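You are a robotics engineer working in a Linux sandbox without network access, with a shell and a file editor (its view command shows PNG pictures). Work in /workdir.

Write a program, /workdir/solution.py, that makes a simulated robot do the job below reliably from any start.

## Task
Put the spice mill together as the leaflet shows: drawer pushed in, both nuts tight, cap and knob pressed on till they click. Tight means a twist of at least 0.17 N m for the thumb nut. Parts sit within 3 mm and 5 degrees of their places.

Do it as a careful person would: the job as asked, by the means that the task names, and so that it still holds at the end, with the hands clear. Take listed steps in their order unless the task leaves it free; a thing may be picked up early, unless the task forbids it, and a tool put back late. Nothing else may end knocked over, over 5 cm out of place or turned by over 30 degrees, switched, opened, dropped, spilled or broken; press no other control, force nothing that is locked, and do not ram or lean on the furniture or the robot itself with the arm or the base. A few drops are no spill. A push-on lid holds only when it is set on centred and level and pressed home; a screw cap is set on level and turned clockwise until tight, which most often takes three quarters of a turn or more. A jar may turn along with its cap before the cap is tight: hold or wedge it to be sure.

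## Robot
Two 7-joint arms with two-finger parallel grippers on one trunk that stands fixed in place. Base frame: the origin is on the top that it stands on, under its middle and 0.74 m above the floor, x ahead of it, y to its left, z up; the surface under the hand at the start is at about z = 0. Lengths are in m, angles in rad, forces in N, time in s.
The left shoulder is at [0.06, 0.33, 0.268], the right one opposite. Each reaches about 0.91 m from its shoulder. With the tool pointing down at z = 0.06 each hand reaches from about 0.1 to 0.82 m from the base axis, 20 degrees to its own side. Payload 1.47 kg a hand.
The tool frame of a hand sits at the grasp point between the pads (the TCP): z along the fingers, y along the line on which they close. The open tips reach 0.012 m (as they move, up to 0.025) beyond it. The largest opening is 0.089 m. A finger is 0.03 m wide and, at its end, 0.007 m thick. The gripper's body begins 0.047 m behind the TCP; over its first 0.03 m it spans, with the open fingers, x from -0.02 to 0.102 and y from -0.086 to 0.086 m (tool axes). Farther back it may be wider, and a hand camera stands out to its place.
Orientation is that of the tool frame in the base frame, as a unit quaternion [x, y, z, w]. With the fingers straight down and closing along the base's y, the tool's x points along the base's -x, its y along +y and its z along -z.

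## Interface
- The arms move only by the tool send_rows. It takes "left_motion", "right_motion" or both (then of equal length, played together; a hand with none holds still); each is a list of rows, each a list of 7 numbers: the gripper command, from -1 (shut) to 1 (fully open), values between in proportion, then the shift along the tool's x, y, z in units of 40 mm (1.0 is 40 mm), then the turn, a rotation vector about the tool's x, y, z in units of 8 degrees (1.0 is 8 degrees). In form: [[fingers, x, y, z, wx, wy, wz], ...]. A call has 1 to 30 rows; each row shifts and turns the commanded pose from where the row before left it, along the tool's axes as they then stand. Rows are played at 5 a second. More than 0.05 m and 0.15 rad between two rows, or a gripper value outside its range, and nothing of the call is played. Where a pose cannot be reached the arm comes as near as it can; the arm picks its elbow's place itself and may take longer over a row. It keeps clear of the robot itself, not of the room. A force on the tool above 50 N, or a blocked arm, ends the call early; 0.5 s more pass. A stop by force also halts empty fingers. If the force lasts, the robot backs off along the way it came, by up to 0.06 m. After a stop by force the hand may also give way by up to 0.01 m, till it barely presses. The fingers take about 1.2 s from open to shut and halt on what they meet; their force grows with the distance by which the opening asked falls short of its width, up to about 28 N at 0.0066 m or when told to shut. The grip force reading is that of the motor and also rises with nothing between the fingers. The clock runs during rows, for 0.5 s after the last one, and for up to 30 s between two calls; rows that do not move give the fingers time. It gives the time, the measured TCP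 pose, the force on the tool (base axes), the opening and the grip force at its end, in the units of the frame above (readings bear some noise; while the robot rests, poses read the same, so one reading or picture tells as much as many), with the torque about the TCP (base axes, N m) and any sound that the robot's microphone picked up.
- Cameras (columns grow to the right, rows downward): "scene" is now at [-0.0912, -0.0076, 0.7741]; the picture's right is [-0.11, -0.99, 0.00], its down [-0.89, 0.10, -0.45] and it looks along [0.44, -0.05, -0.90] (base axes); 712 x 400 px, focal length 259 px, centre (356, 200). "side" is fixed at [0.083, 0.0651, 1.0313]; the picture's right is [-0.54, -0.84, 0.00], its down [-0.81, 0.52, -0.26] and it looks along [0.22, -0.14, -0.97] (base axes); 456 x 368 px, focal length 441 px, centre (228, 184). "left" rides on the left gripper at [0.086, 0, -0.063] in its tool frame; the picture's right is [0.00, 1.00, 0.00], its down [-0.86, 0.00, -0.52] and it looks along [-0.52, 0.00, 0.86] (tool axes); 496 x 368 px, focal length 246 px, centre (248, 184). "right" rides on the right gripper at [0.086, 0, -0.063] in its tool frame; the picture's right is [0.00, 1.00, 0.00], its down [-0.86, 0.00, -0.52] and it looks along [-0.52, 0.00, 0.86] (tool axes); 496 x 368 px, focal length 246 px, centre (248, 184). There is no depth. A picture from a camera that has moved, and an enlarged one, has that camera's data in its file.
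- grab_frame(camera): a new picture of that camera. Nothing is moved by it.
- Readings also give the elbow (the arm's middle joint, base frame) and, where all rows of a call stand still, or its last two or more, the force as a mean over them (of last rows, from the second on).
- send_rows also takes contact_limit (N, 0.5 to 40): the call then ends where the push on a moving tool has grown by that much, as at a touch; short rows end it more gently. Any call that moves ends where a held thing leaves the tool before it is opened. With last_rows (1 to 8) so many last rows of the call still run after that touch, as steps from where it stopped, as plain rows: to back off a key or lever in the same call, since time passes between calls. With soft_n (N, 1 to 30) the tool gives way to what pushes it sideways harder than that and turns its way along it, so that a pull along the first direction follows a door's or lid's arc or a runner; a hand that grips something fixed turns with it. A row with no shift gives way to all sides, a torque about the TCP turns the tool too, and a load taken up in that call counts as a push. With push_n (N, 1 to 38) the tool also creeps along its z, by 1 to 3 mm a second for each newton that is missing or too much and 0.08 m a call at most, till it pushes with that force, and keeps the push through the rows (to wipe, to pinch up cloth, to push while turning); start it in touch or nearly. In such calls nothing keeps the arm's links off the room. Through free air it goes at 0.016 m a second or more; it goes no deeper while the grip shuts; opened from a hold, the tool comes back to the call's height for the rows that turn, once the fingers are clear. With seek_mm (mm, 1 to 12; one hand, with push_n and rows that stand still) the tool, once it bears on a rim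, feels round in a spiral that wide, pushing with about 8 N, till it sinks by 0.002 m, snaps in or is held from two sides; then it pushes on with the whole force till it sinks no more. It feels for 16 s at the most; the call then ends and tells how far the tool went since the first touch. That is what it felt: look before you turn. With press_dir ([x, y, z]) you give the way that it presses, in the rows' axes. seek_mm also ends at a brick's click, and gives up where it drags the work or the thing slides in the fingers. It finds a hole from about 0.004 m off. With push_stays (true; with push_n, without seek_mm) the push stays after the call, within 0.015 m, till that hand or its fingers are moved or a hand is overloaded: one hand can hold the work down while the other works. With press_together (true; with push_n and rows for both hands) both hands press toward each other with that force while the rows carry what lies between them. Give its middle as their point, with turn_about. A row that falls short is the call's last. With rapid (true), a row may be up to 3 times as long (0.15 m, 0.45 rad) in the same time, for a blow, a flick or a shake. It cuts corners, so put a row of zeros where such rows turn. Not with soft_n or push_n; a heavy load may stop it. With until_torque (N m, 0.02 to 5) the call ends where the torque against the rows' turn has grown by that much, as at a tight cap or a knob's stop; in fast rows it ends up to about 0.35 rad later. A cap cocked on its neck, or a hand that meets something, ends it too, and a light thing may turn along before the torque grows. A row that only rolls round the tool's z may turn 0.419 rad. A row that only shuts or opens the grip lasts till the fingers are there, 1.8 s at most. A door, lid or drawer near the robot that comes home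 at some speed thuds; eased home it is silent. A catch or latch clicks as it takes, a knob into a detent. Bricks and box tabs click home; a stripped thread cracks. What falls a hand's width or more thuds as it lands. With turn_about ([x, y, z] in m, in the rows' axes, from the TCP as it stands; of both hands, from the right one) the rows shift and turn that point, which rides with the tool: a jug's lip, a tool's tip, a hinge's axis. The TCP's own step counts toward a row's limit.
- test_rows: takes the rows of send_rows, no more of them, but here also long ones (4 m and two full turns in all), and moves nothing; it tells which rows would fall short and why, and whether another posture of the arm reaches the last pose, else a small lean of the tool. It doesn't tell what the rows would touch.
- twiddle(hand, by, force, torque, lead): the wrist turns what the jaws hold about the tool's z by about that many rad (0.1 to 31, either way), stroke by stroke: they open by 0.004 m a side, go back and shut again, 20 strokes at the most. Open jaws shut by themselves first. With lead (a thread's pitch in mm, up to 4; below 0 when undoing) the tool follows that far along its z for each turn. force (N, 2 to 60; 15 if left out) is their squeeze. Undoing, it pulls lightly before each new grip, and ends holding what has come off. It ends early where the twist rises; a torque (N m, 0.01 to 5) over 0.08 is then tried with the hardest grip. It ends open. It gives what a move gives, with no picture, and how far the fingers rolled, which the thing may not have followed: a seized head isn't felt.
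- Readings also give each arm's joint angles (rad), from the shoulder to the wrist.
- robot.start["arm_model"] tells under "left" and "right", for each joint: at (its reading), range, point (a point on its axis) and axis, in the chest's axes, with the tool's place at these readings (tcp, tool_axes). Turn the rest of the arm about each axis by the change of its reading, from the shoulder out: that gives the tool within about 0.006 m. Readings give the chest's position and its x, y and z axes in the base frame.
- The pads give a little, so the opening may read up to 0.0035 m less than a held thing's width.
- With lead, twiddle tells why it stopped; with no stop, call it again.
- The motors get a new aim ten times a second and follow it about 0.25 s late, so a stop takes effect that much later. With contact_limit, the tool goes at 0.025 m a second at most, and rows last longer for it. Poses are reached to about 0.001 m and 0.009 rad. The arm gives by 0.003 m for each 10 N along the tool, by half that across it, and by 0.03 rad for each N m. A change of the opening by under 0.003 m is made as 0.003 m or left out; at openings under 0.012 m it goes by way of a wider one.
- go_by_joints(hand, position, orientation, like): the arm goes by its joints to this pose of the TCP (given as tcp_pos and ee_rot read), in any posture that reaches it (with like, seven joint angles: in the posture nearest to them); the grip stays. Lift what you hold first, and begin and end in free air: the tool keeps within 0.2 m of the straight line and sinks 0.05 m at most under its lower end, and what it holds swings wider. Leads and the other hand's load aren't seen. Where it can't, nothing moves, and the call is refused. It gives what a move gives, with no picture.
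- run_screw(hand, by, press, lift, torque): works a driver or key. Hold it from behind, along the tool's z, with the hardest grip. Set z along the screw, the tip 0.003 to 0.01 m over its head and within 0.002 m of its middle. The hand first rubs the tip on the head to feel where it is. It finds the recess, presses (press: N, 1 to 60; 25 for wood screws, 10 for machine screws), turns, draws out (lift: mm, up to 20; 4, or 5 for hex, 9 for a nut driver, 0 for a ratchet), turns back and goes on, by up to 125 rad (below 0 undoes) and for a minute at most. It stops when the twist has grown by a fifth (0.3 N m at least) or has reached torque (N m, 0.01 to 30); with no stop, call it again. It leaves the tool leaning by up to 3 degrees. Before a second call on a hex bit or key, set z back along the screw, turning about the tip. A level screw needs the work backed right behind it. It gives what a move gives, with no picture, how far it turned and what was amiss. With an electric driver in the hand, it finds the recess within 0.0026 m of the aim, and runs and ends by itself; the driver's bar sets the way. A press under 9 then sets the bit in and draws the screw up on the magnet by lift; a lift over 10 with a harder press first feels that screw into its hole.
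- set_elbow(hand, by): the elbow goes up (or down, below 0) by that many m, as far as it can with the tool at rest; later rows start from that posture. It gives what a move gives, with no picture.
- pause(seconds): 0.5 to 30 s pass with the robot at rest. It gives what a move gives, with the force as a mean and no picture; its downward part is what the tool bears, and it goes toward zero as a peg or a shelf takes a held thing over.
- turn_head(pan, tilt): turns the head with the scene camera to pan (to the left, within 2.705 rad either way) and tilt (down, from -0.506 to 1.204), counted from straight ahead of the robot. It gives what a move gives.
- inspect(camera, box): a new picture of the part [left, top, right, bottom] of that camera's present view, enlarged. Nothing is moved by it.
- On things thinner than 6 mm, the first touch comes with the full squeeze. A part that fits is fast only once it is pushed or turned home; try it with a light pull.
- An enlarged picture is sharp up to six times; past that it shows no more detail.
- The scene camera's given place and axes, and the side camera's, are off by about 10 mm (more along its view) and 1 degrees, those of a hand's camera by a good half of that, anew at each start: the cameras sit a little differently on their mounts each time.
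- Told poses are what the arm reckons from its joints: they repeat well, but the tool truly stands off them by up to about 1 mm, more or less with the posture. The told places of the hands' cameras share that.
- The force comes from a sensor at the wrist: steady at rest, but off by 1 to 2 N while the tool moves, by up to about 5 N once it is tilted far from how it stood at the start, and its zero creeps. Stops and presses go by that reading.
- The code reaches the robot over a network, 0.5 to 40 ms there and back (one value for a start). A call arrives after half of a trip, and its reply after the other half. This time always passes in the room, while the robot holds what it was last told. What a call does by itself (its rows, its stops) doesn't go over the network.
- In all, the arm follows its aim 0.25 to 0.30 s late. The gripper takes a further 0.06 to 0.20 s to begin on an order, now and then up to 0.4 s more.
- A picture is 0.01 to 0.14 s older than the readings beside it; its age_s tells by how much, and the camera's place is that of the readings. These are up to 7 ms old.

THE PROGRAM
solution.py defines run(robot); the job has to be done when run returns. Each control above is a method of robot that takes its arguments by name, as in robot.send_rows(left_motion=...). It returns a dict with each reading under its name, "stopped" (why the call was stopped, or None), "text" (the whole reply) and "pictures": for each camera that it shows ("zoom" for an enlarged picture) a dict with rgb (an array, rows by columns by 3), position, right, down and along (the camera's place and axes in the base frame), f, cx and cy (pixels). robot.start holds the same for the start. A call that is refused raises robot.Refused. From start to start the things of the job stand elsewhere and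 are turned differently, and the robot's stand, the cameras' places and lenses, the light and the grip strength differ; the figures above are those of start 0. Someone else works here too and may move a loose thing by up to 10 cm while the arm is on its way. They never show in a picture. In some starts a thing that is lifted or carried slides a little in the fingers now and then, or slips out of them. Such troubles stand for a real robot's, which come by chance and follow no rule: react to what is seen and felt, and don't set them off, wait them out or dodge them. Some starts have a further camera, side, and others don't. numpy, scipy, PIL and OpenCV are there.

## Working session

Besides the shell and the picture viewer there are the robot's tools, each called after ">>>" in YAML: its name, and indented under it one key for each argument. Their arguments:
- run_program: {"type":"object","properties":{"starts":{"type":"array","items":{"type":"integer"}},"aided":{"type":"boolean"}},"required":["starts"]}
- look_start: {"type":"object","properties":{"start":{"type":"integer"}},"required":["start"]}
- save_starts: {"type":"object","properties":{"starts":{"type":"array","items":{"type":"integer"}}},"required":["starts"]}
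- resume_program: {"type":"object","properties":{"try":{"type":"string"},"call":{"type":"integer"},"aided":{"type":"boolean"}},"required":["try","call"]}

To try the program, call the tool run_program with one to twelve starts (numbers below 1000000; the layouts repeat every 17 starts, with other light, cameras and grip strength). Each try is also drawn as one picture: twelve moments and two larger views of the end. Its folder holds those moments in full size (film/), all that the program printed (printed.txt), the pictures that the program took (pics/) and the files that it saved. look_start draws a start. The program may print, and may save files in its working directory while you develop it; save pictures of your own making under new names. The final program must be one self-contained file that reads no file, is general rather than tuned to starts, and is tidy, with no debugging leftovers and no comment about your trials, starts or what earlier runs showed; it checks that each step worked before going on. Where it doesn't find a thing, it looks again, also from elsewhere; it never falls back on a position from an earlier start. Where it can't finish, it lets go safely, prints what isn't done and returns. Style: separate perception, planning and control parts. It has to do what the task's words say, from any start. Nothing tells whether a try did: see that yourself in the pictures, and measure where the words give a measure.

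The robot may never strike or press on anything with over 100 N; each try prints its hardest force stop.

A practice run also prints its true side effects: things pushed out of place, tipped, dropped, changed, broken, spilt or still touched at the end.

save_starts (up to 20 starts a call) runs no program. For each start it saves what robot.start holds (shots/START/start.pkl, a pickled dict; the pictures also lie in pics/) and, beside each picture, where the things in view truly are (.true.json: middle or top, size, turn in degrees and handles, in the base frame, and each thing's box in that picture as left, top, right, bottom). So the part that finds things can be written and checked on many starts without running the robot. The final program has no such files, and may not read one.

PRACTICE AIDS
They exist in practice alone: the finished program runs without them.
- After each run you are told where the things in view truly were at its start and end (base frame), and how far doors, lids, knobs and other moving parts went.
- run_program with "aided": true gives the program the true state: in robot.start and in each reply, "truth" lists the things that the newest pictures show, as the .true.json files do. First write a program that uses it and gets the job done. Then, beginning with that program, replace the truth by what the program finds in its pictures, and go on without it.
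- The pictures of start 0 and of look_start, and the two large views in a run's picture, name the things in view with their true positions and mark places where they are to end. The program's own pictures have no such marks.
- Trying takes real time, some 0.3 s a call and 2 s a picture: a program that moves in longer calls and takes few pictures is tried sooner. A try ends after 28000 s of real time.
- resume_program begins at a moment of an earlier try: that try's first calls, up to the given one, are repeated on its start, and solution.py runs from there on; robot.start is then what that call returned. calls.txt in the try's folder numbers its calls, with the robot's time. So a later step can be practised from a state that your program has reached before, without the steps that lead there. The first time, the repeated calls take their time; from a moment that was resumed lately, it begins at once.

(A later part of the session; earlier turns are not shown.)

>>> run_program:
  starts: [34,35,36,37,38,39,40,41,42]
  aided: true

```text
start 34: the program ran to its end; ended at 63 s after 61 calls; force stops 0; side effects: none; picture: runs/023_start34/film.png
truly, at the start (base frame, m): spice mill case middle [0.38, -0.03, 0.058], turned -90.0 degrees; mill drawer middle [0.207, -0.291, 0.033], turned 63.0 degrees; cone spindle middle [0.426, 0.122, 0.067], turned 7.0 degrees; burr ring middle [0.381, 0.277, 0.025], turned 158.0 degrees; mill hopper middle [0.225, 0.194, 0.038], turned -156.0 degrees; setting wheel middle [0.468, -0.154, 0.016], turned 110.0 degrees; mill crank middle [0.411, -0.314, 0.025], turned 159.0 degrees; thumb nut middle [0.287, -0.059, 0.023], turned -139.0 degrees; thumb nut middle [0.256, -0.156, 0.023], turned -143.0 degrees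; spindle cap middle [0.165, 0.042, 0.01], turned 95.0 degrees; crank knob middle [0.204, -0.101, 0.032], turned -69.0 degrees; spice mill leaflet middle [0.609, -0.01, 0.133], turned -88.0 degrees; spice mill board middle [0.33, -0.03, 0.011], turned -90.0 degrees
truly, at the end (base frame, m): spice mill case middle [0.38, -0.03, 0.058], turned -90.0 degrees; mill drawer middle [0.207, -0.291, 0.033], turned 63.0 degrees; cone spindle middle [0.426, 0.122, 0.067], turned 7.0 degrees; burr ring middle [0.381, 0.277, 0.025], turned 158.0 degrees; mill hopper middle [0.225, 0.194, 0.038], turned -156.0 degrees; setting wheel middle [0.468, -0.154, 0.016], turned 110.0 degrees; mill crank middle [0.411, -0.314, 0.025], turned 159.0 degrees; thumb nut middle [0.287, -0.059, 0.023], turned -139.0 degrees; thumb nut middle [0.256, -0.156, 0.023], turned -143.0 degrees; spindle cap middle [0.165, 0.042, 0.01], turned 95.0 degrees; crank knob middle [0.204, -0.101, 0.032], turned -69.0 degrees

start 35: the program ran to its end; ended at 63 s after 61 calls; force stops 0; side effects: none; picture: runs/023_start35/film.png
truly, at the start (base frame, m): spice mill case middle [0.38, 0.02, 0.058], turned -90.0 degrees; mill drawer middle [0.201, -0.274, 0.033], turned -174.0 degrees; cone spindle middle [0.543, 0.227, 0.011], turned 95.0 degrees; burr ring middle [0.419, 0.324, 0.025], turned 87.0 degrees; mill hopper middle [0.272, 0.297, 0.038], turned 96.0 degrees; setting wheel middle [0.426, 0.162, 0.016], turned -143.0 degrees; mill crank middle [0.35, -0.31, 0.025], turned 88.0 degrees; thumb nut middle [0.282, -0.047, 0.023], turned 100.0 degrees; thumb nut middle [0.222, -0.05, 0.023], turned 146.0 degrees; spindle cap middle [0.446, -0.261, 0.02], turned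 95.0 degrees; crank knob middle [0.194, 0.172, 0.032], turned 61.0 degrees; spice mill leaflet middle [0.607, 0.007, 0.133], turned -90.0 degrees; spice mill board middle [0.33, 0.02, 0.011], turned -90.0 degrees
truly, at the end (base frame, m): spice mill case middle [0.38, 0.02, 0.058], turned -90.0 degrees; mill drawer middle [0.201, -0.274, 0.033], turned -174.0 degrees; cone spindle middle [0.543, 0.227, 0.011], turned 95.0 degrees; burr ring middle [0.419, 0.324, 0.025], turned 87.0 degrees; mill hopper middle [0.272, 0.297, 0.038], turned 96.0 degrees; setting wheel middle [0.426, 0.162, 0.016], turned -143.0 degrees; mill crank middle [0.35, -0.31, 0.025], turned 88.0 degrees; thumb nut middle [0.282, -0.047, 0.023], turned 100.0 degrees; thumb nut middle [0.222, -0.05, 0.023], turned 146.0 degrees; spindle cap middle [0.446, -0.261, 0.02], turned 95.0 degrees; crank knob middle [0.194, 0.172, 0.032], turned 61.0 degrees

start 36: the program ran to its end; ended at 62 s after 61 calls; force stops 0; side effects: none; picture: runs/023_start36/film.png
truly, at the start (base frame, m): spice mill case middle [0.333, -0.042, 0.058], turned -91.0 degrees; mill drawer middle [0.192, -0.396, 0.029], turned -19.0 degrees; cone spindle middle [0.384, 0.093, 0.067], turned -148.0 degrees; burr ring middle [0.336, 0.251, 0.025], turned -26.0 degrees; mill hopper middle [0.169, 0.194, 0.038], turned -178.0 degrees; setting wheel middle [0.4, -0.216, 0.016], turned 148.0 degrees; mill crank middle [0.311, -0.292, 0.025], turned 75.0 degrees; thumb nut middle [0.212, -0.088, 0.023], turned 93.0 degrees; thumb nut middle [0.134, 0.019, 0.012], turned 176.0 degrees; spindle cap middle [0.289, 0.13, 0.02], turned -155.0 degrees; crank knob middle [0.019, -0.094, 0.013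], turned -92.0 degrees; spice mill leaflet middle [0.549, -0.074, 0.133], turned -91.0 degrees; spice mill board middle [0.283, -0.041, 0.011], turned -91.0 degrees
truly, at the end (base frame, m): spice mill case middle [0.333, -0.042, 0.058], turned -91.0 degrees; mill drawer middle [0.192, -0.396, 0.029], turned -19.0 degrees; cone spindle middle [0.384, 0.093, 0.067], turned -148.0 degrees; burr ring middle [0.336, 0.251, 0.025], turned -26.0 degrees; mill hopper middle [0.169, 0.194, 0.038], turned -178.0 degrees; setting wheel middle [0.4, -0.216, 0.016], turned 148.0 degrees; mill crank middle [0.311, -0.292, 0.025], turned 75.0 degrees; thumb nut middle [0.212, -0.088, 0.023], turned 93.0 degrees; thumb nut middle [0.134, 0.019, 0.012], turned 176.0 degrees; spindle cap middle [0.289, 0.13, 0.02], turned -155.0 degrees; crank knob middle [0.019, -0.094, 0.013], turned -92.0 degrees

start 37: the program ran to its end; ended at 62 s after 61 calls; force stops 0; side effects: none; picture: runs/023_start37/film.png
truly, at the start (base frame, m): spice mill case middle [0.38, 0.02, 0.058], turned -90.0 degrees; mill drawer middle [0.223, -0.314, 0.033], turned -117.0 degrees; cone spindle middle [0.461, 0.231, 0.067], turned -165.0 degrees; burr ring middle [0.386, 0.372, 0.024], turned 17.0 degrees; mill hopper middle [0.193, 0.147, 0.038], turned -180.0 degrees; setting wheel middle [0.46, 0.158, 0.016], turned 151.0 degrees; mill crank middle [0.429, -0.258, 0.025], turned -77.0 degrees; thumb nut middle [0.359, -0.17, 0.023], turned 3.0 degrees; thumb nut middle [0.283, 0.046, 0.023], turned 28.0 degrees; spindle cap middle [0.249, -0.019, 0.02], turned -6.0 degrees; crank knob middle [0.082, 0.244, 0.013], turned 93.0 degrees; spice mill board middle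 [0.33, 0.02, 0.011], turned -90.0 degrees; spice mill leaflet middle [0.61, 0.021, 0.133], turned -91.0 degrees
truly, at the end (base frame, m): spice mill case middle [0.38, 0.02, 0.058], turned -90.0 degrees; mill drawer middle [0.223, -0.314, 0.033], turned -117.0 degrees; cone spindle middle [0.461, 0.231, 0.067], turned -165.0 degrees; burr ring middle [0.386, 0.372, 0.024], turned 17.0 degrees; mill hopper middle [0.193, 0.147, 0.038], turned -180.0 degrees; setting wheel middle [0.46, 0.158, 0.016], turned 151.0 degrees; mill crank middle [0.429, -0.258, 0.025], turned -77.0 degrees; thumb nut middle [0.359, -0.17, 0.023], turned 3.0 degrees; thumb nut middle [0.283, 0.046, 0.023], turned 28.0 degrees; spindle cap middle [0.249, -0.019, 0.02], turned -6.0 degrees; crank knob middle [0.082, 0.244, 0.013], turned 93.0 degrees

start 38: the program ran to its end; ended at 63 s after 61 calls; force stops 0; side effects: none; picture: runs/023_start38/film.png
truly, at the start (base frame, m): spice mill case middle [0.377, 0.013, 0.058], turned -89.0 degrees; mill drawer middle [0.264, -0.337, 0.03], turned 25.0 degrees; cone spindle middle [0.457, 0.104, 0.019], turned 57.0 degrees; burr ring middle [0.366, 0.256, 0.025], turned -160.0 degrees; mill hopper middle [0.259, 0.232, 0.038], turned -89.0 degrees; setting wheel middle [0.419, -0.136, 0.016], turned -89.0 degrees; mill crank middle [0.429, -0.236, 0.025], turned -148.0 degrees; thumb nut middle [0.257, -0.06, 0.023], turned 158.0 degrees; thumb nut middle [0.205, 0.024, 0.023], turned 66.0 degrees; spindle cap middle [0.179, -0.148, 0.01], turned 99.0 degrees; crank knob middle [0.215, -0.215, 0.032], turned 123.0 degrees; spice mill leaflet middle [0.614, 0.074, 0.133], turned -90.0 degrees; spice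 mill board middle [0.327, 0.013, 0.011], turned -89.0 degrees
truly, at the end (base frame, m): spice mill case middle [0.377, 0.013, 0.058], turned -89.0 degrees; mill drawer middle [0.264, -0.337, 0.03], turned 25.0 degrees; cone spindle middle [0.457, 0.104, 0.019], turned 57.0 degrees; burr ring middle [0.366, 0.256, 0.025], turned -160.0 degrees; mill hopper middle [0.259, 0.232, 0.038], turned -89.0 degrees; setting wheel middle [0.419, -0.136, 0.016], turned -89.0 degrees; mill crank middle [0.429, -0.236, 0.025], turned -148.0 degrees; thumb nut middle [0.257, -0.06, 0.023], turned 158.0 degrees; thumb nut middle [0.205, 0.024, 0.023], turned 66.0 degrees; spindle cap middle [0.179, -0.148, 0.01], turned 99.0 degrees; crank knob middle [0.215, -0.215, 0.032], turned 123.0 degrees

start 39: the program ran to its end; ended at 59 s after 59 calls; force stops 0; side effects: none; picture: runs/023_start39/film.png
truly, at the start (base frame, m): spice mill case middle [0.409, 0.046, 0.058], turned -107.0 degrees; mill drawer middle [0.242, -0.299, 0.032], turned -129.0 degrees; cone spindle middle [0.437, 0.283, 0.039], turned -78.0 degrees; burr ring middle [0.451, 0.32, 0.025], turned -53.0 degrees; mill hopper middle [0.224, 0.112, 0.038], turned -171.0 degrees; setting wheel middle [0.432, -0.129, 0.016], turned 95.0 degrees; mill crank middle [0.367, -0.275, 0.025], turned -84.0 degrees; thumb nut middle [0.348, 0.18, 0.023], turned -86.0 degrees; thumb nut middle [0.21, 0.014, 0.023], turned 109.0 degrees; spindle cap middle [0.459, -0.225, 0.02], turned -137.0 degrees; crank knob middle [0.271, 0.024, 0.032], turned -50.0 degrees; spice mill leaflet middle [0.61, 0.002, 0.133], turned -90.0 degrees; spice mill board middle [0.33, 0.04, 0.011], turned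 -91.0 degrees
truly, at the end (base frame, m): spice mill case middle [0.409, 0.046, 0.058], turned -107.0 degrees; mill drawer middle [0.242, -0.299, 0.032], turned -129.0 degrees; cone spindle middle [0.437, 0.283, 0.039], turned -78.0 degrees; burr ring middle [0.451, 0.32, 0.025], turned -53.0 degrees; mill hopper middle [0.224, 0.112, 0.038], turned -171.0 degrees; setting wheel middle [0.432, -0.129, 0.016], turned 95.0 degrees; mill crank middle [0.367, -0.275, 0.025], turned -84.0 degrees; thumb nut middle [0.348, 0.18, 0.023], turned -86.0 degrees; thumb nut middle [0.21, 0.014, 0.023], turned 109.0 degrees; spindle cap middle [0.459, -0.225, 0.02], turned -137.0 degrees; crank knob middle [0.271, 0.024, 0.032], turned -50.0 degrees

start 40: the program ran to its end; ended at 60 s after 61 calls; force stops 0; side effects: none; picture: runs/023_start40/film.png
truly, at the start (base frame, m): spice mill case middle [0.384, 0.045, 0.058], turned -91.0 degrees; mill drawer middle [0.208, -0.255, 0.033], turned -107.0 degrees; cone spindle middle [0.437, 0.229, 0.067], turned 99.0 degrees; burr ring middle [0.42, 0.327, 0.025], turned 72.0 degrees; mill hopper middle [0.272, 0.266, 0.038], turned -91.0 degrees; setting wheel middle [0.409, -0.084, 0.016], turned 87.0 degrees; mill crank middle [0.386, -0.26, 0.025], turned 157.0 degrees; thumb nut middle [0.357, -0.106, 0.023], turned -139.0 degrees; thumb nut middle [0.205, 0.198, 0.023], turned 150.0 degrees; spindle cap middle [0.216, -0.143, 0.02], turned -78.0 degrees; crank knob middle [0.274, 0.068, 0.032], turned -148.0 degrees; spice mill leaflet middle [0.6, 0.031, 0.133], turned -92.0 degrees; spice mill board middle [0.334, 0.045, 0.011], turned -91.0 degrees
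truly, at the end (base frame, m): spice mill case middle [0.384, 0.045, 0.058], turned -91.0 degrees; mill drawer middle [0.208, -0.255, 0.033], turned -107.0 degrees; cone spindle middle [0.437, 0.229, 0.067], turned 99.0 degrees; burr ring middle [0.42, 0.327, 0.025], turned 72.0 degrees; mill hopper middle [0.272, 0.266, 0.038], turned -91.0 degrees; setting wheel middle [0.409, -0.084, 0.016], turned 87.0 degrees; mill crank middle [0.386, -0.26, 0.025], turned 157.0 degrees; thumb nut middle [0.357, -0.106, 0.023], turned -139.0 degrees; thumb nut middle [0.205, 0.198, 0.023], turned 150.0 degrees; spindle cap middle [0.216, -0.143, 0.02], turned -78.0 degrees; crank knob middle [0.274, 0.068, 0.032], turned -148.0 degrees

start 41: the program ran to its end; ended at 62 s after 61 calls; force stops 0; side effects: none; picture: runs/023_start41/film.png
truly, at the start (base frame, m): spice mill case middle [0.373, 0.048, 0.058], turned 14.0 degrees; mill drawer middle [0.221, -0.287, 0.033], turned 41.0 degrees; cone spindle middle [0.465, 0.216, 0.067], turned 142.0 degrees; burr ring middle [0.36, 0.285, 0.025], turned 149.0 degrees; mill hopper middle [0.265, 0.24, 0.038], turned -90.0 degrees; setting wheel middle [0.469, -0.133, 0.016], turned -142.0 degrees; mill crank middle [0.386, -0.219, 0.025], turned 142.0 degrees; thumb nut middle [0.338, -0.119, 0.023], turned -94.0 degrees; thumb nut middle [0.136, -0.037, 0.011], turned 40.0 degrees; spindle cap middle [0.332, -0.072, 0.02], turned 127.0 degrees; crank knob middle [0.078, 0.173, 0.013], turned -73.0 degrees; spice mill board middle [0.33, 0.02, 0.011], turned -90.0 degrees; spice mill leaflet middle [0.616, 0.035, 0.133], turned -89.0 degrees
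truly, at the end (base frame, m): spice mill case middle [0.373, 0.048, 0.058], turned 14.0 degrees; mill drawer middle [0.221, -0.287, 0.033], turned 41.0 degrees; cone spindle middle [0.465, 0.216, 0.067], turned 142.0 degrees; burr ring middle [0.36, 0.285, 0.025], turned 149.0 degrees; mill hopper middle [0.265, 0.24, 0.038], turned -90.0 degrees; setting wheel middle [0.469, -0.133, 0.016], turned -142.0 degrees; mill crank middle [0.386, -0.219, 0.025], turned 142.0 degrees; thumb nut middle [0.338, -0.119, 0.023], turned -94.0 degrees; thumb nut middle [0.136, -0.037, 0.011], turned 40.0 degrees; spindle cap middle [0.332, -0.072, 0.02], turned 127.0 degrees; crank knob middle [0.078, 0.173, 0.013], turned -73.0 degrees

start 42: the program ran to its end; ended at 62 s after 61 calls; force stops 0; side effects: none; picture: runs/023_start42/film.png
truly, at the start (base frame, m): spice mill case middle [0.38, 0.012, 0.058], turned -91.0 degrees; mill drawer middle [0.252, -0.288, 0.033], turned -25.0 degrees; cone spindle middle [0.461, 0.212, 0.067], turned -94.0 degrees; burr ring middle [0.388, 0.322, 0.025], turned 70.0 degrees; mill hopper middle [0.294, 0.35, 0.037], turned 92.0 degrees; setting wheel middle [0.426, -0.192, 0.016], turned 150.0 degrees; mill crank middle [0.43, -0.299, 0.025], turned -49.0 degrees; thumb nut middle [0.264, -0.038, 0.023], turned 122.0 degrees; thumb nut middle [0.292, 0.01, 0.023], turned 71.0 degrees; spindle cap middle [0.198, 0.141, 0.02], turned -80.0 degrees; crank knob middle [0.59, 0.3, 0.014], turned -90.0 degrees; spice mill leaflet middle [0.597, 0.023, 0.133], turned -89.0 degrees; spice mill board middle [0.33, 0.013, 0.011], turned -91.0 degrees
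truly, at the end (base frame, m): spice mill case middle [0.38, 0.012, 0.058], turned -91.0 degrees; mill drawer middle [0.252, -0.288, 0.033], turned -25.0 degrees; cone spindle middle [0.461, 0.212, 0.067], turned -94.0 degrees; burr ring middle [0.388, 0.322, 0.025], turned 70.0 degrees; mill hopper middle [0.294, 0.35, 0.037], turned 92.0 degrees; setting wheel middle [0.426, -0.192, 0.016], turned 150.0 degrees; mill crank middle [0.43, -0.299, 0.025], turned -49.0 degrees; thumb nut middle [0.264, -0.038, 0.023], turned 122.0 degrees; thumb nut middle [0.292, 0.01, 0.023], turned 71.0 degrees; spindle cap middle [0.198, 0.141, 0.02], turned -80.0 degrees; crank knob middle [0.59, 0.3, 0.014], turned -90.0 degrees
```

```bash
cd /workdir; cat runs/023*/log.txt; ls -la runs/023*/data.pkl | head -3
```

```text
skip right 0 -10 [0.49 0.13 0.27]
-rw-r--r-- 1 agent agent 19380921 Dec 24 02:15 runs/023_start34/data.pkl
-rw-r--r-- 1 agent agent 19380921 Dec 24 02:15 runs/023_start35/data.pkl
-rw-r--r-- 1 agent agent 19380921 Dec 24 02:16 runs/023_start36/data.pkl
```

```bash
cd /workdir; ls; ls dev src
```

```text
dev
pics
runs
shots
solution.py
src
start0
dev:
base0.py
base1.py
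common.py
corr.pkl
corr_007_start0.pkl
corr_007_start17.pkl
e1.py
e10.py
e11.py
e2.py
e3.py
e4.py
e5.py
e6.py
e7.py
e8.py
e9.py
exp1.py
exp2.py
exp3.py
exp4.py
exp5.py
exp6.py
fitdims.py
fitfing.py
fitparts.py
hand0.py
maps.py
mk.sh
mont.py
t.py

src:
0_head.py
a_geometry.py
k_kinematics.py
```

```bash
cd /workdir; cat src/0_head.py src/a_geometry.py src/k_kinematics.py
```

```text
"""Put the spice mill together as its leaflet shows."""
import itertools

import cv2
import numpy as np
from scipy.spatial import cKDTree
from scipy.spatial.transform import Rotation
# ======================================================================================
# Geometry: rotations, poses and meshes
# ======================================================================================
MM = 0.001
DEG = np.pi / 180
EX, EY, EZ = np.eye(3)


def norm(v):
    return float(np.sqrt(np.dot(v, v)))


def unit(v):
    return np.asarray(v, float) / max(norm(v), 1e-12)


def wrap(angle, period=2 * np.pi):
    return (angle + period / 2) % period - period / 2


def heading(angle):
    return np.array([np.cos(angle), np.sin(angle), 0.0])


def azimuth(v):
    return float(np.arctan2(v[1], v[0]))


def turn(vector):
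    """Rotation matrix of a rotation vector."""
    return cv2.Rodrigues(np.asarray(vector, float))[0]


def turn_vector(matrix):
    return Rotation.from_matrix(matrix).as_rotvec()


def turn_between(a, b):
    """The least rotation that takes the direction a to the direction b."""
    a, b = unit(a), unit(b)
    axis = np.cross(a, b)
    if norm(axis) < 1e-9:
        return np.eye(3) if a @ b > 0 else turn(np.pi * unit(np.cross(a, [0.3, 0.8, 0.5])))
    return turn(unit(axis) * np.arctan2(norm(axis), a @ b))


class Pose:
    """A frame: its origin p and its axes, the columns of R."""

    def __init__(self, p=(0, 0, 0), R=None):
        self.p = np.array(p, float)
        self.R = np.eye(3) if R is None else np.array(R, float)

    def __mul__(self, other):
        return Pose(self.p + self.R @ other.p, self.R @ other.R)

    def __call__(self, points):
        return np.asarray(points, float) @ self.R.T + self.p

    def inverse(self):
        return Pose(-self.p @ self.R, self.R.T)

    def local(self, points):
        return (np.asarray(points, float) - self.p) @ self.R

    def shifted(self, by):
        return Pose(self.p + by, self.R)

    def raised(self, by):
        return Pose(self.p + by * EZ, self.R)

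    def turned(self, vector, about=None):
        """Turned by a rotation vector in base axes, about its origin or a given point."""
        R = turn(vector)
        about = self.p if about is None else np.asarray(about, float)
        return Pose(about + R @ (self.p - about), R @ self.R)

    def stepped(self, step):
        return Pose(self.p + step[:3], turn(step[3:6]) @ self.R)

    def step_to(self, other):
        return np.r_[other.p - self.p, turn_vector(other.R @ self.R.T)]

    def toward(self, other, share):
        return self.stepped(self.step_to(other) * share)

    @property
    def yaw(self):
        return azimuth(self.R[:, 0])

    @property
    def tilt(self):
        return float(np.arccos(np.clip(self.R[2, 2], -1, 1)))


def level(p, yaw=0.0):
    return Pose(p, turn(yaw * EZ))


def lathe(profile, material, at=(0, 0, 0), axis=EZ, sides=32):
    """A solid of revolution; the (r, z) profile, in mm, runs counter-clockwise."""
    angles = np.arange(sides) * 2 * np.pi / sides
    points, rings, faces, materials = [], [], [], []
    for r, z in profile:
        count = sides if r > 0 else 1
        rings.append(len(points) + np.arange(sides) % count)
        points += [(r * np.cos(a), r * np.sin(a), z) for a in angles[:count]]
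    for k in range(len(profile)):
        low, high = rings[k], rings[(k + 1) % len(profile)]
        for i in range(sides):
            j = (i + 1) % sides
            for face in ((low[i], low[j], high[j]), (low[i], high[j], high[i])):
                if len(set(face)) == 3:
                    faces.append(face)
                    materials.append(material)
    return (np.array(points) @ turn_between(EZ, axis).T + at) * MM, faces, materials


def prism(outline, low, high, material):
    """An upright prism over a convex counter-clockwise outline, in mm."""
    n = len(outline)
    points = [(x, y, z) for z in (low, high) for x, y in outline]
    faces = [(0, i + 1, i) for i in range(1, n - 1)] + [(n, n + i, n + i + 1) for i in range(1, n - 1)]
    for i in range(n):
        j = (i + 1) % n
        faces += [(i, j, n + j), (i, n + j, n + i)]
    return np.array(points, float) * MM, faces, [material] * len(faces)


def block(xs, ys, zs, material):
    (x0, x1), (y0, y1) = sorted(xs), sorted(ys)
    return prism([(x0, y0), (x1, y0), (x1, y1), (x0, y1)], *zs, material)


def cylinder(radius, low, high, material, at=(0, 0, 0), bore=0.0, axis=EZ, sides=32):
    return lathe([(bore, low), (radius, low), (radius, high), (bore, high)], material, at, axis, sides)


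class Mesh:
    """Solids joined to one body, with the edges and the surface points that pictures show of it."""

    def __init__(self, *solids):
        starts = np.cumsum([0] + [len(s[0]) for s in solids])
        self.points = np.vstack([s[0] for s in solids])
        self.faces = np.vstack([np.array(s[1]) + k for s, k in zip(solids, starts)])
        self.materials = np.concatenate([s[2] for s in solids])
        corners = self.points[self.faces]
        cross = np.cross(corners[:, 1] - corners[:, 0], corners[:, 2] - corners[:, 0])
        self.areas = np.linalg.norm(cross, axis=1) / 2
        self.normals = cross / np.maximum(2 * self.areas, 1e-15)[:, None]
        self.offsets = np.einsum("ij,ij->i", self.normals, corners[:, 0])
        ends = np.sort(np.stack([self.faces, np.roll(self.faces, -1, 1)], -1).reshape(-1, 2), 1)
        order = np.lexsort(ends.T)
        self.edges, self.beside = ends[order[::2]], order.reshape(-1, 2) // 3
        self.creases = np.einsum("ij,ij->i", *self.normals[self.beside.T]) < np.cos(33 * DEG)
        self.middle = (self.points.min(0) + self.points.max(0)) / 2
        self.radius = float(np.linalg.norm(self.points - self.middle, axis=1).max())

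    def facing(self, eye):
        return self.normals @ eye > self.offsets

    def hides(self, eye, points, slack=0.4 * MM):
        """Which of the points lie behind this body as seen from the eye (all in its own frame)."""
        hidden = np.zeros(len(points), bool)
        rays = points - eye
        lengths = np.linalg.norm(rays, axis=1)
        rays = rays / lengths[:, None]
        along = rays @ (self.middle - eye)
        near = np.flatnonzero((norm(self.middle - eye) ** 2 - along ** 2 < self.radius ** 2)
                              & (along - self.radius < lengths))
        front = self.facing(eye)
        if len(near) == 0 or not front.any():
            return hidden
        a, b, c = (self.points[self.faces[front]] - eye).transpose(1, 0, 2)
        inside = np.ones((len(near), len(a)), bool)
        for side in (np.cross(a, b), np.cross(b, c), np.cross(c, a)):
            inside &= rays[near].astype(np.float32) @ side.T.astype(np.float32) <= 0
        ray, face = np.nonzero(inside)
        normals = self.normals[front][face]
        slope = np.minimum(np.einsum("ij,ij->i", normals, rays[near[ray]]), -1e-9)
        depth = np.einsum("ij,ij->i", normals, a[face]) / slope
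        hidden[near[ray[depth < lengths[near[ray]] - slack]]] = True
        return hidden

    def outline(self, eye, count):
        """Points spread over the edges seen from the eye: places, tangents and weights."""
        front = self.facing(eye)[self.beside]
        rim = front[:, 0] != front[:, 1]
        chosen = np.flatnonzero(rim | (self.creases & front[:, 0]))
        a, b = self.points[self.edges[chosen].T]
        ray = (a + b) / 2 - eye
        seen = np.linalg.norm(np.cross(b - a, ray), axis=1) / np.einsum("ij,ij->i", ray, ray)
        total = np.cumsum(seen)
        marks = (np.arange(count) + 0.5) * total[-1] / count
        k = np.searchsorted(total, marks)
        share = 1 - (total[k] - marks) / seen[k]
        points = a[k] + (b - a)[k] * share[:, None]
        shown = ~self.hides(eye, points)
        self.last = (chosen[k][shown], share[shown])
        return points[shown], (b - a)[k][shown], np.where(rim[chosen[k]], 1.0, 0.5)[shown]

    def surface(self, count):
        """Points spread evenly over the surface, and the faces that they lie on."""
        total = np.cumsum(self.areas)
        face = np.searchsorted(total, (np.arange(count) + 0.5) * total[-1] / count)
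        s, t = (np.arange(count)[:, None] * [0.7548777, 0.5698403] % 1).T
        s, t = np.where(s + t > 1, 1 - s, s), np.where(s + t > 1, 1 - t, t)
        a, b, c = self.points[self.faces[face]].transpose(1, 0, 2)
        return a + (b - a) * s[:, None] + (c - a) * t[:, None], face
# ======================================================================================
# Planning: kinematics
# ======================================================================================
def orthonormal(matrix):
    u, _, v = np.linalg.svd(matrix)
    return u @ v


def pointing_down(camera_side, pitch=0.0):
    """Tool axes with the camera toward an azimuth; a positive pitch raises the camera."""
    return turn(camera_side * EZ) @ np.diag([1.0, -1.0, -1.0]) @ turn(pitch * EY)


def tip_reach(opening):
    """How far the finger tips stand beyond the TCP: they swing on links."""
    link, pivot = 55 * MM, 9 * MM
    return np.sqrt(link ** 2 - (opening / 2 - pivot) ** 2) - 30 * MM


class Chain:
    """The joints of one arm."""

    def __init__(self, model, chest):
        self.at, self.limits = np.array(model["at"]), np.array(model["range"])
        self.points = chest(model["point"])
        self.axes = np.array([unit(chest.R @ axis) for axis in model["axis"]])
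        self.tool = chest * Pose(model["tcp"], orthonormal(np.array(model["tool_axes"]).T))
        self.skews = np.cross(np.eye(3)[None], self.axes[:, None])
        self.squares = self.skews @ self.skews

    def forward(self, joints):
        """The tool's pose, and a point on each joint's axis with that axis."""
        by = (joints - self.at)[:, None, None]
        turns = np.eye(3) + np.sin(by) * self.skews + (1 - np.cos(by)) * self.squares
        shifts = self.points - np.einsum("ijk,ik->ij", turns, self.points)
        R, p = np.eye(3), np.zeros(3)
        points, axes = np.empty((7, 3)), np.empty((7, 3))
        for i in range(7):
            points[i], axes[i] = R @ self.points[i] + p, R @ self.axes[i]
            p, R = p + R @ shifts[i], R @ turns[i]
        return Pose(p, R) * self.tool, points, axes

    def follow(self, pose, joints, swivel=None, margin=0.08):
        """Joint angles near the given ones that reach the pose, or None."""
        weights = np.array([1, 1, 1, 0.3, 0.3, 0.3])
        low, high = self.limits[:, 0] + margin, self.limits[:, 1] - margin
        for count in range(40):
            tool, points, axes = self.forward(joints)
            error = np.r_[pose.p - tool.p, cv2.Rodrigues(pose.R @ tool.R.T)[0].ravel()] * weights
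            jacobian = np.hstack([np.cross(axes, tool.p - points), axes]).T * weights[:, None]
            inverse = jacobian.T @ np.linalg.inv(jacobian @ jacobian.T + 1e-5 * np.eye(6))
            step = inverse @ error
            if swivel is not None and count < 25:
                step += (np.eye(7) - inverse @ jacobian)[2] * (swivel - joints[2])
            moved = np.clip(joints + step * min(1, 0.4 / max(np.abs(step).max(), 1e-9)), low, high)
            joints, change = moved, np.abs(moved - joints).max()
            if change < 2e-3:
                break
        return joints if norm(error) < 1.5 * MM else None

    def solve(self, pose):
        """Joint angles with the elbow up that reach the pose, or None."""
        wrist = pose.p - 0.2 * pose.R[:, 2]
        swing = azimuth(wrist - self.points[0]) * self.axes[0, 2]
        seed = np.array([swing, -0.3, 0, 2.1, 0, 1.2, 0])
        tool, _, axes = self.forward(seed)
        side = turn_between(pose.R[:, 2], tool.R[:, 2]) @ pose.R[:, 0]
        seed[6] = np.clip(np.arctan2(np.cross(tool.R[:, 0], side) @ axes[6], tool.R[:, 0] @ side), -2.9, 2.9)
        return self.follow(pose, seed, swivel=0.0)
```

```bash
cd /workdir; cat dev/hand0.py dev/e11.py dev/mk.sh
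```

```text
import builtins, pickle, time
_log=open("log.txt","w")
def log(*a): builtins.print(*a,file=_log,flush=True)
np.set_printoptions(precision=2,suppress=True,linewidth=200)
WIDEST=0.0887
class Hand:
    def __init__(s,robot,side):
        s.robot,s.side=robot,side
        s.chain=Chain(pickle.load(open('/workdir/shots/0/start.pkl','rb'))['arm_model'][side],Pose([0,0,0.268]))
        s.read(robot.start); s.aim=s.pose; s.g=-1.0 if s.gf>8 else 2*s.op/WIDEST-1; s.g=min(1,s.g); s.ref=s.pose
    def read(s,r):
        s.r=r; k=s.side
        if 'heard' in r.get('text',''): log('   HEARD',repr(r.get('heard')),r['time'])
        s.pose=Pose(r[k+'_tcp_pos'],Rotation.from_quat(r[k+'_ee_rot']).as_matrix()); s.F=np.array(r[k+'_force']); s.M=np.array(r[k+'_moment'])
        s.op=r[k+'_opening']; s.q=np.array(r[k+'_joint angles']); s.gf=r[k+'_grip_force']; return r
    def rep(s,tag,ref=None):
        if ref is not None: s.ref=ref
        e=s.ref.step_to(s.pose)
        known=('left_','right_','chest','head','time','text','pictures','stopped','truth','left ','right ')
        extra=[l for l in s.r['text'].split('\n') if not l.startswith(known) and l.strip()]
        log(s.side[0],tag,'e',np.round(e[:3]*1000,1),np.round(e[3:]/DEG,1),'F',s.F,'M',s.M,'op',round(s.op*1000,1),s.gf,'t',s.r['time'],(s.r['stopped'] or '')[:60],'|'.join(extra)[:260])
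    def rows(s,target,step=0.045,astep=0.14):
        d=s.aim.step_to(target); n=max(1,int(np.ceil(max(norm(d[:3])/step,norm(d[3:])/astep))))
        P=[s.aim.toward(target,k/n) for k in range(n+1)]
        return [[float(x) for x in (s.g,*(a.local(b.p)/0.04),*(turn_vector(a.R.T@b.R)/(8*DEG)))] for a,b in zip(P,P[1:])]
    def send(s,rows,**k): return s.read(s.robot.send_rows(**{s.side+'_motion':rows},**k))
    def move(s,target,tag=None,step=0.045,astep=0.14,still=0,**k):
        rows=s.rows(target,step,astep)+[[s.g,0,0,0,0,0,0]]*still
        for i in range(0,len(rows),30):
            r=s.send(rows[i:i+30],**k)
            if r['stopped']: break
        s.aim=s.pose if r['stopped'] or 'push_n' in k or 'soft_n' in k else target
        if tag: s.rep(tag)
        return r
    def go(s,target):
        q=s.chain.solve(target); assert q is not None,target.p
        s.read(s.robot.go_by_joints(hand=s.side,position=[float(x) for x in target.p],orientation=[float(x) for x in Rotation.from_matrix(target.R).as_quat()],like=[float(x) for x in q])); s.aim=target
    def grip(s,w,tag=None):
        s.g=float(np.clip(2*w/WIDEST-1,-1,1)); s.send([[s.g,0,0,0,0,0,0]]*1)
        if w==0: s.send([[s.g,0,0,0,0,0,0]]*2)
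        if tag: s.rep(tag)
    def weigh(s,tag): s.read(s.robot.pause(seconds=1)); s.rep(tag)
    def shot(s,P,half):
        C=s.pose([0.086,0,-0.063]); d=(np.array(P)-C)@s.pose.R; z=d@[-0.5165,0,0.8563]; f=245.9
        u=248+f*d[1]/z; v=184+f*(d@[-0.8563,0,-0.5165])/z; h=f*half/z
        box=[int(np.clip(u-h*1.35,0,490)),int(np.clip(v-h,0,360)),int(np.clip(u+h*1.35,5,496)),int(np.clip(v+h,5,368))]
        r=s.robot.inspect(camera=s.side,box=box); return r
def truth(robot,*names):
    r=robot.grab_frame(camera='scene')
    for t in r.get('truth',[]):
        if any(n in t['name'] for n in names): log('   TRUE',{k:v for k,v in t.items() if k not in('box','size')})
def grasp(point,w,side,pitch=0.0,dx=0.0):
    """tool pose whose finger tips (at opening w) are centred on point"""
    R=pointing_down(side,pitch); return Pose(np.array(point)-R[:,2]*tip_reach(w)-R[:,0]*dx,R)
def pick(H,part,G,w,tag,extra=0.016,high=0.3):
    T=part*G; H.go(Pose([*T.p[:2],high],T.R)); H.grip(min(WIDEST,w+extra)); H.go(T.raised(0.08)); H.weigh('empty'); H.move(T.raised(0.02)); H.ref=T; H.move(T,'at '+tag,contact_limit=4)
    H.grip(0,'shut'); H.move(T.raised(0.08)); H.weigh('lifted'); H.move(Pose([*T.p[:2],high],T.R))
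CASE=level([.3799,-.030,.012],-90*DEG)
def run(robot):
    H={s:Hand(robot,s) for s in('left','right')}; D=[]; T={}
    def note(r):
        for t in r.get('truth',[]): T[(t['name'],round(t['centre'][0],2),round(t['centre'][1],2))]=t
    note(robot.start); case=[t for t in T.values() if 'case' in t['name']][0]['centre']
    park={s:Pose([.30,g*.46,.38],pointing_down(0)) for s,g in(('left',1),('right',-1))}
    for s in H: H[s].go(park[s])
    robot.turn_head(pan=0,tilt=1.12)
    def tiles(cam,xs,ys,w,h):
        out=[]
        for y in ys:
            row=[]
            for x in xs: r=robot.inspect(camera=cam,box=[x,y,x+w,y+h]); note(r); row.append(r['pictures']['zoom'])
            out.append(row)
        return out
    D.append(('head','scene',None,None,tiles('scene',(89,267,445),(100,200,),178,100)))
    for s,g in(('left',1),('right',-1)):
        h=H[s]; h.go(Pose([.40,g*.2,.38],pointing_down(0,8*DEG))); D.append(('survey',s,h.pose,h.op,tiles(s,(0,248),(0,184),248,184)))
        out=azimuth(np.array(case)-h.chain.points[0]); c=np.array([*case[:2],.07])
        for az,pitch in((0,-10),(100,25),(110,-12),(0,28),(-100,25),(-110,-12)):
            Rm=pointing_down(out+az*DEG,pitch*DEG); P=Pose(c-Rm@[-0.5165,0,0.8563]*.33-Rm@[.086,0,-.063],Rm)
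            try: h.go(P)
            except (AssertionError,robot.Refused) as e: log('skip',s,az,pitch,str(e)[:100]); continue
            D.append(('case',s,h.pose,h.op,h.shot(c,.105)['pictures']['zoom']))
        h.go(Pose([case[0]-.03,case[1]+g*.2,.24],pointing_down(g*90*DEG,0)))
        for w,box in((WIDEST,[100,170,396,368]),(.03,[148,170,348,318])):
            h.grip(w); D.append(('fingers',s,h.pose,h.op,robot.inspect(camera=s,box=box)['pictures']['zoom']))
        h.grip(WIDEST)
        h.go(Pose([.27,g*.08,.3],pointing_down(g*40*DEG,-20*DEG))); D.append(('mast',s,h.pose,h.op,robot.grab_frame(camera=s)['pictures'][s]))
        h.go(park[s])
    pickle.dump(([(t,s,None if p is None else (p.p,p.R),o,z) for t,s,p,o,z in D],list(T.values())),open('data.pkl','wb'))
#!/bin/bash
cd /workdir; cat src/0_head.py src/a_geometry.py src/k_kinematics.py dev/hand0.py dev/$1.py > solution.py
```

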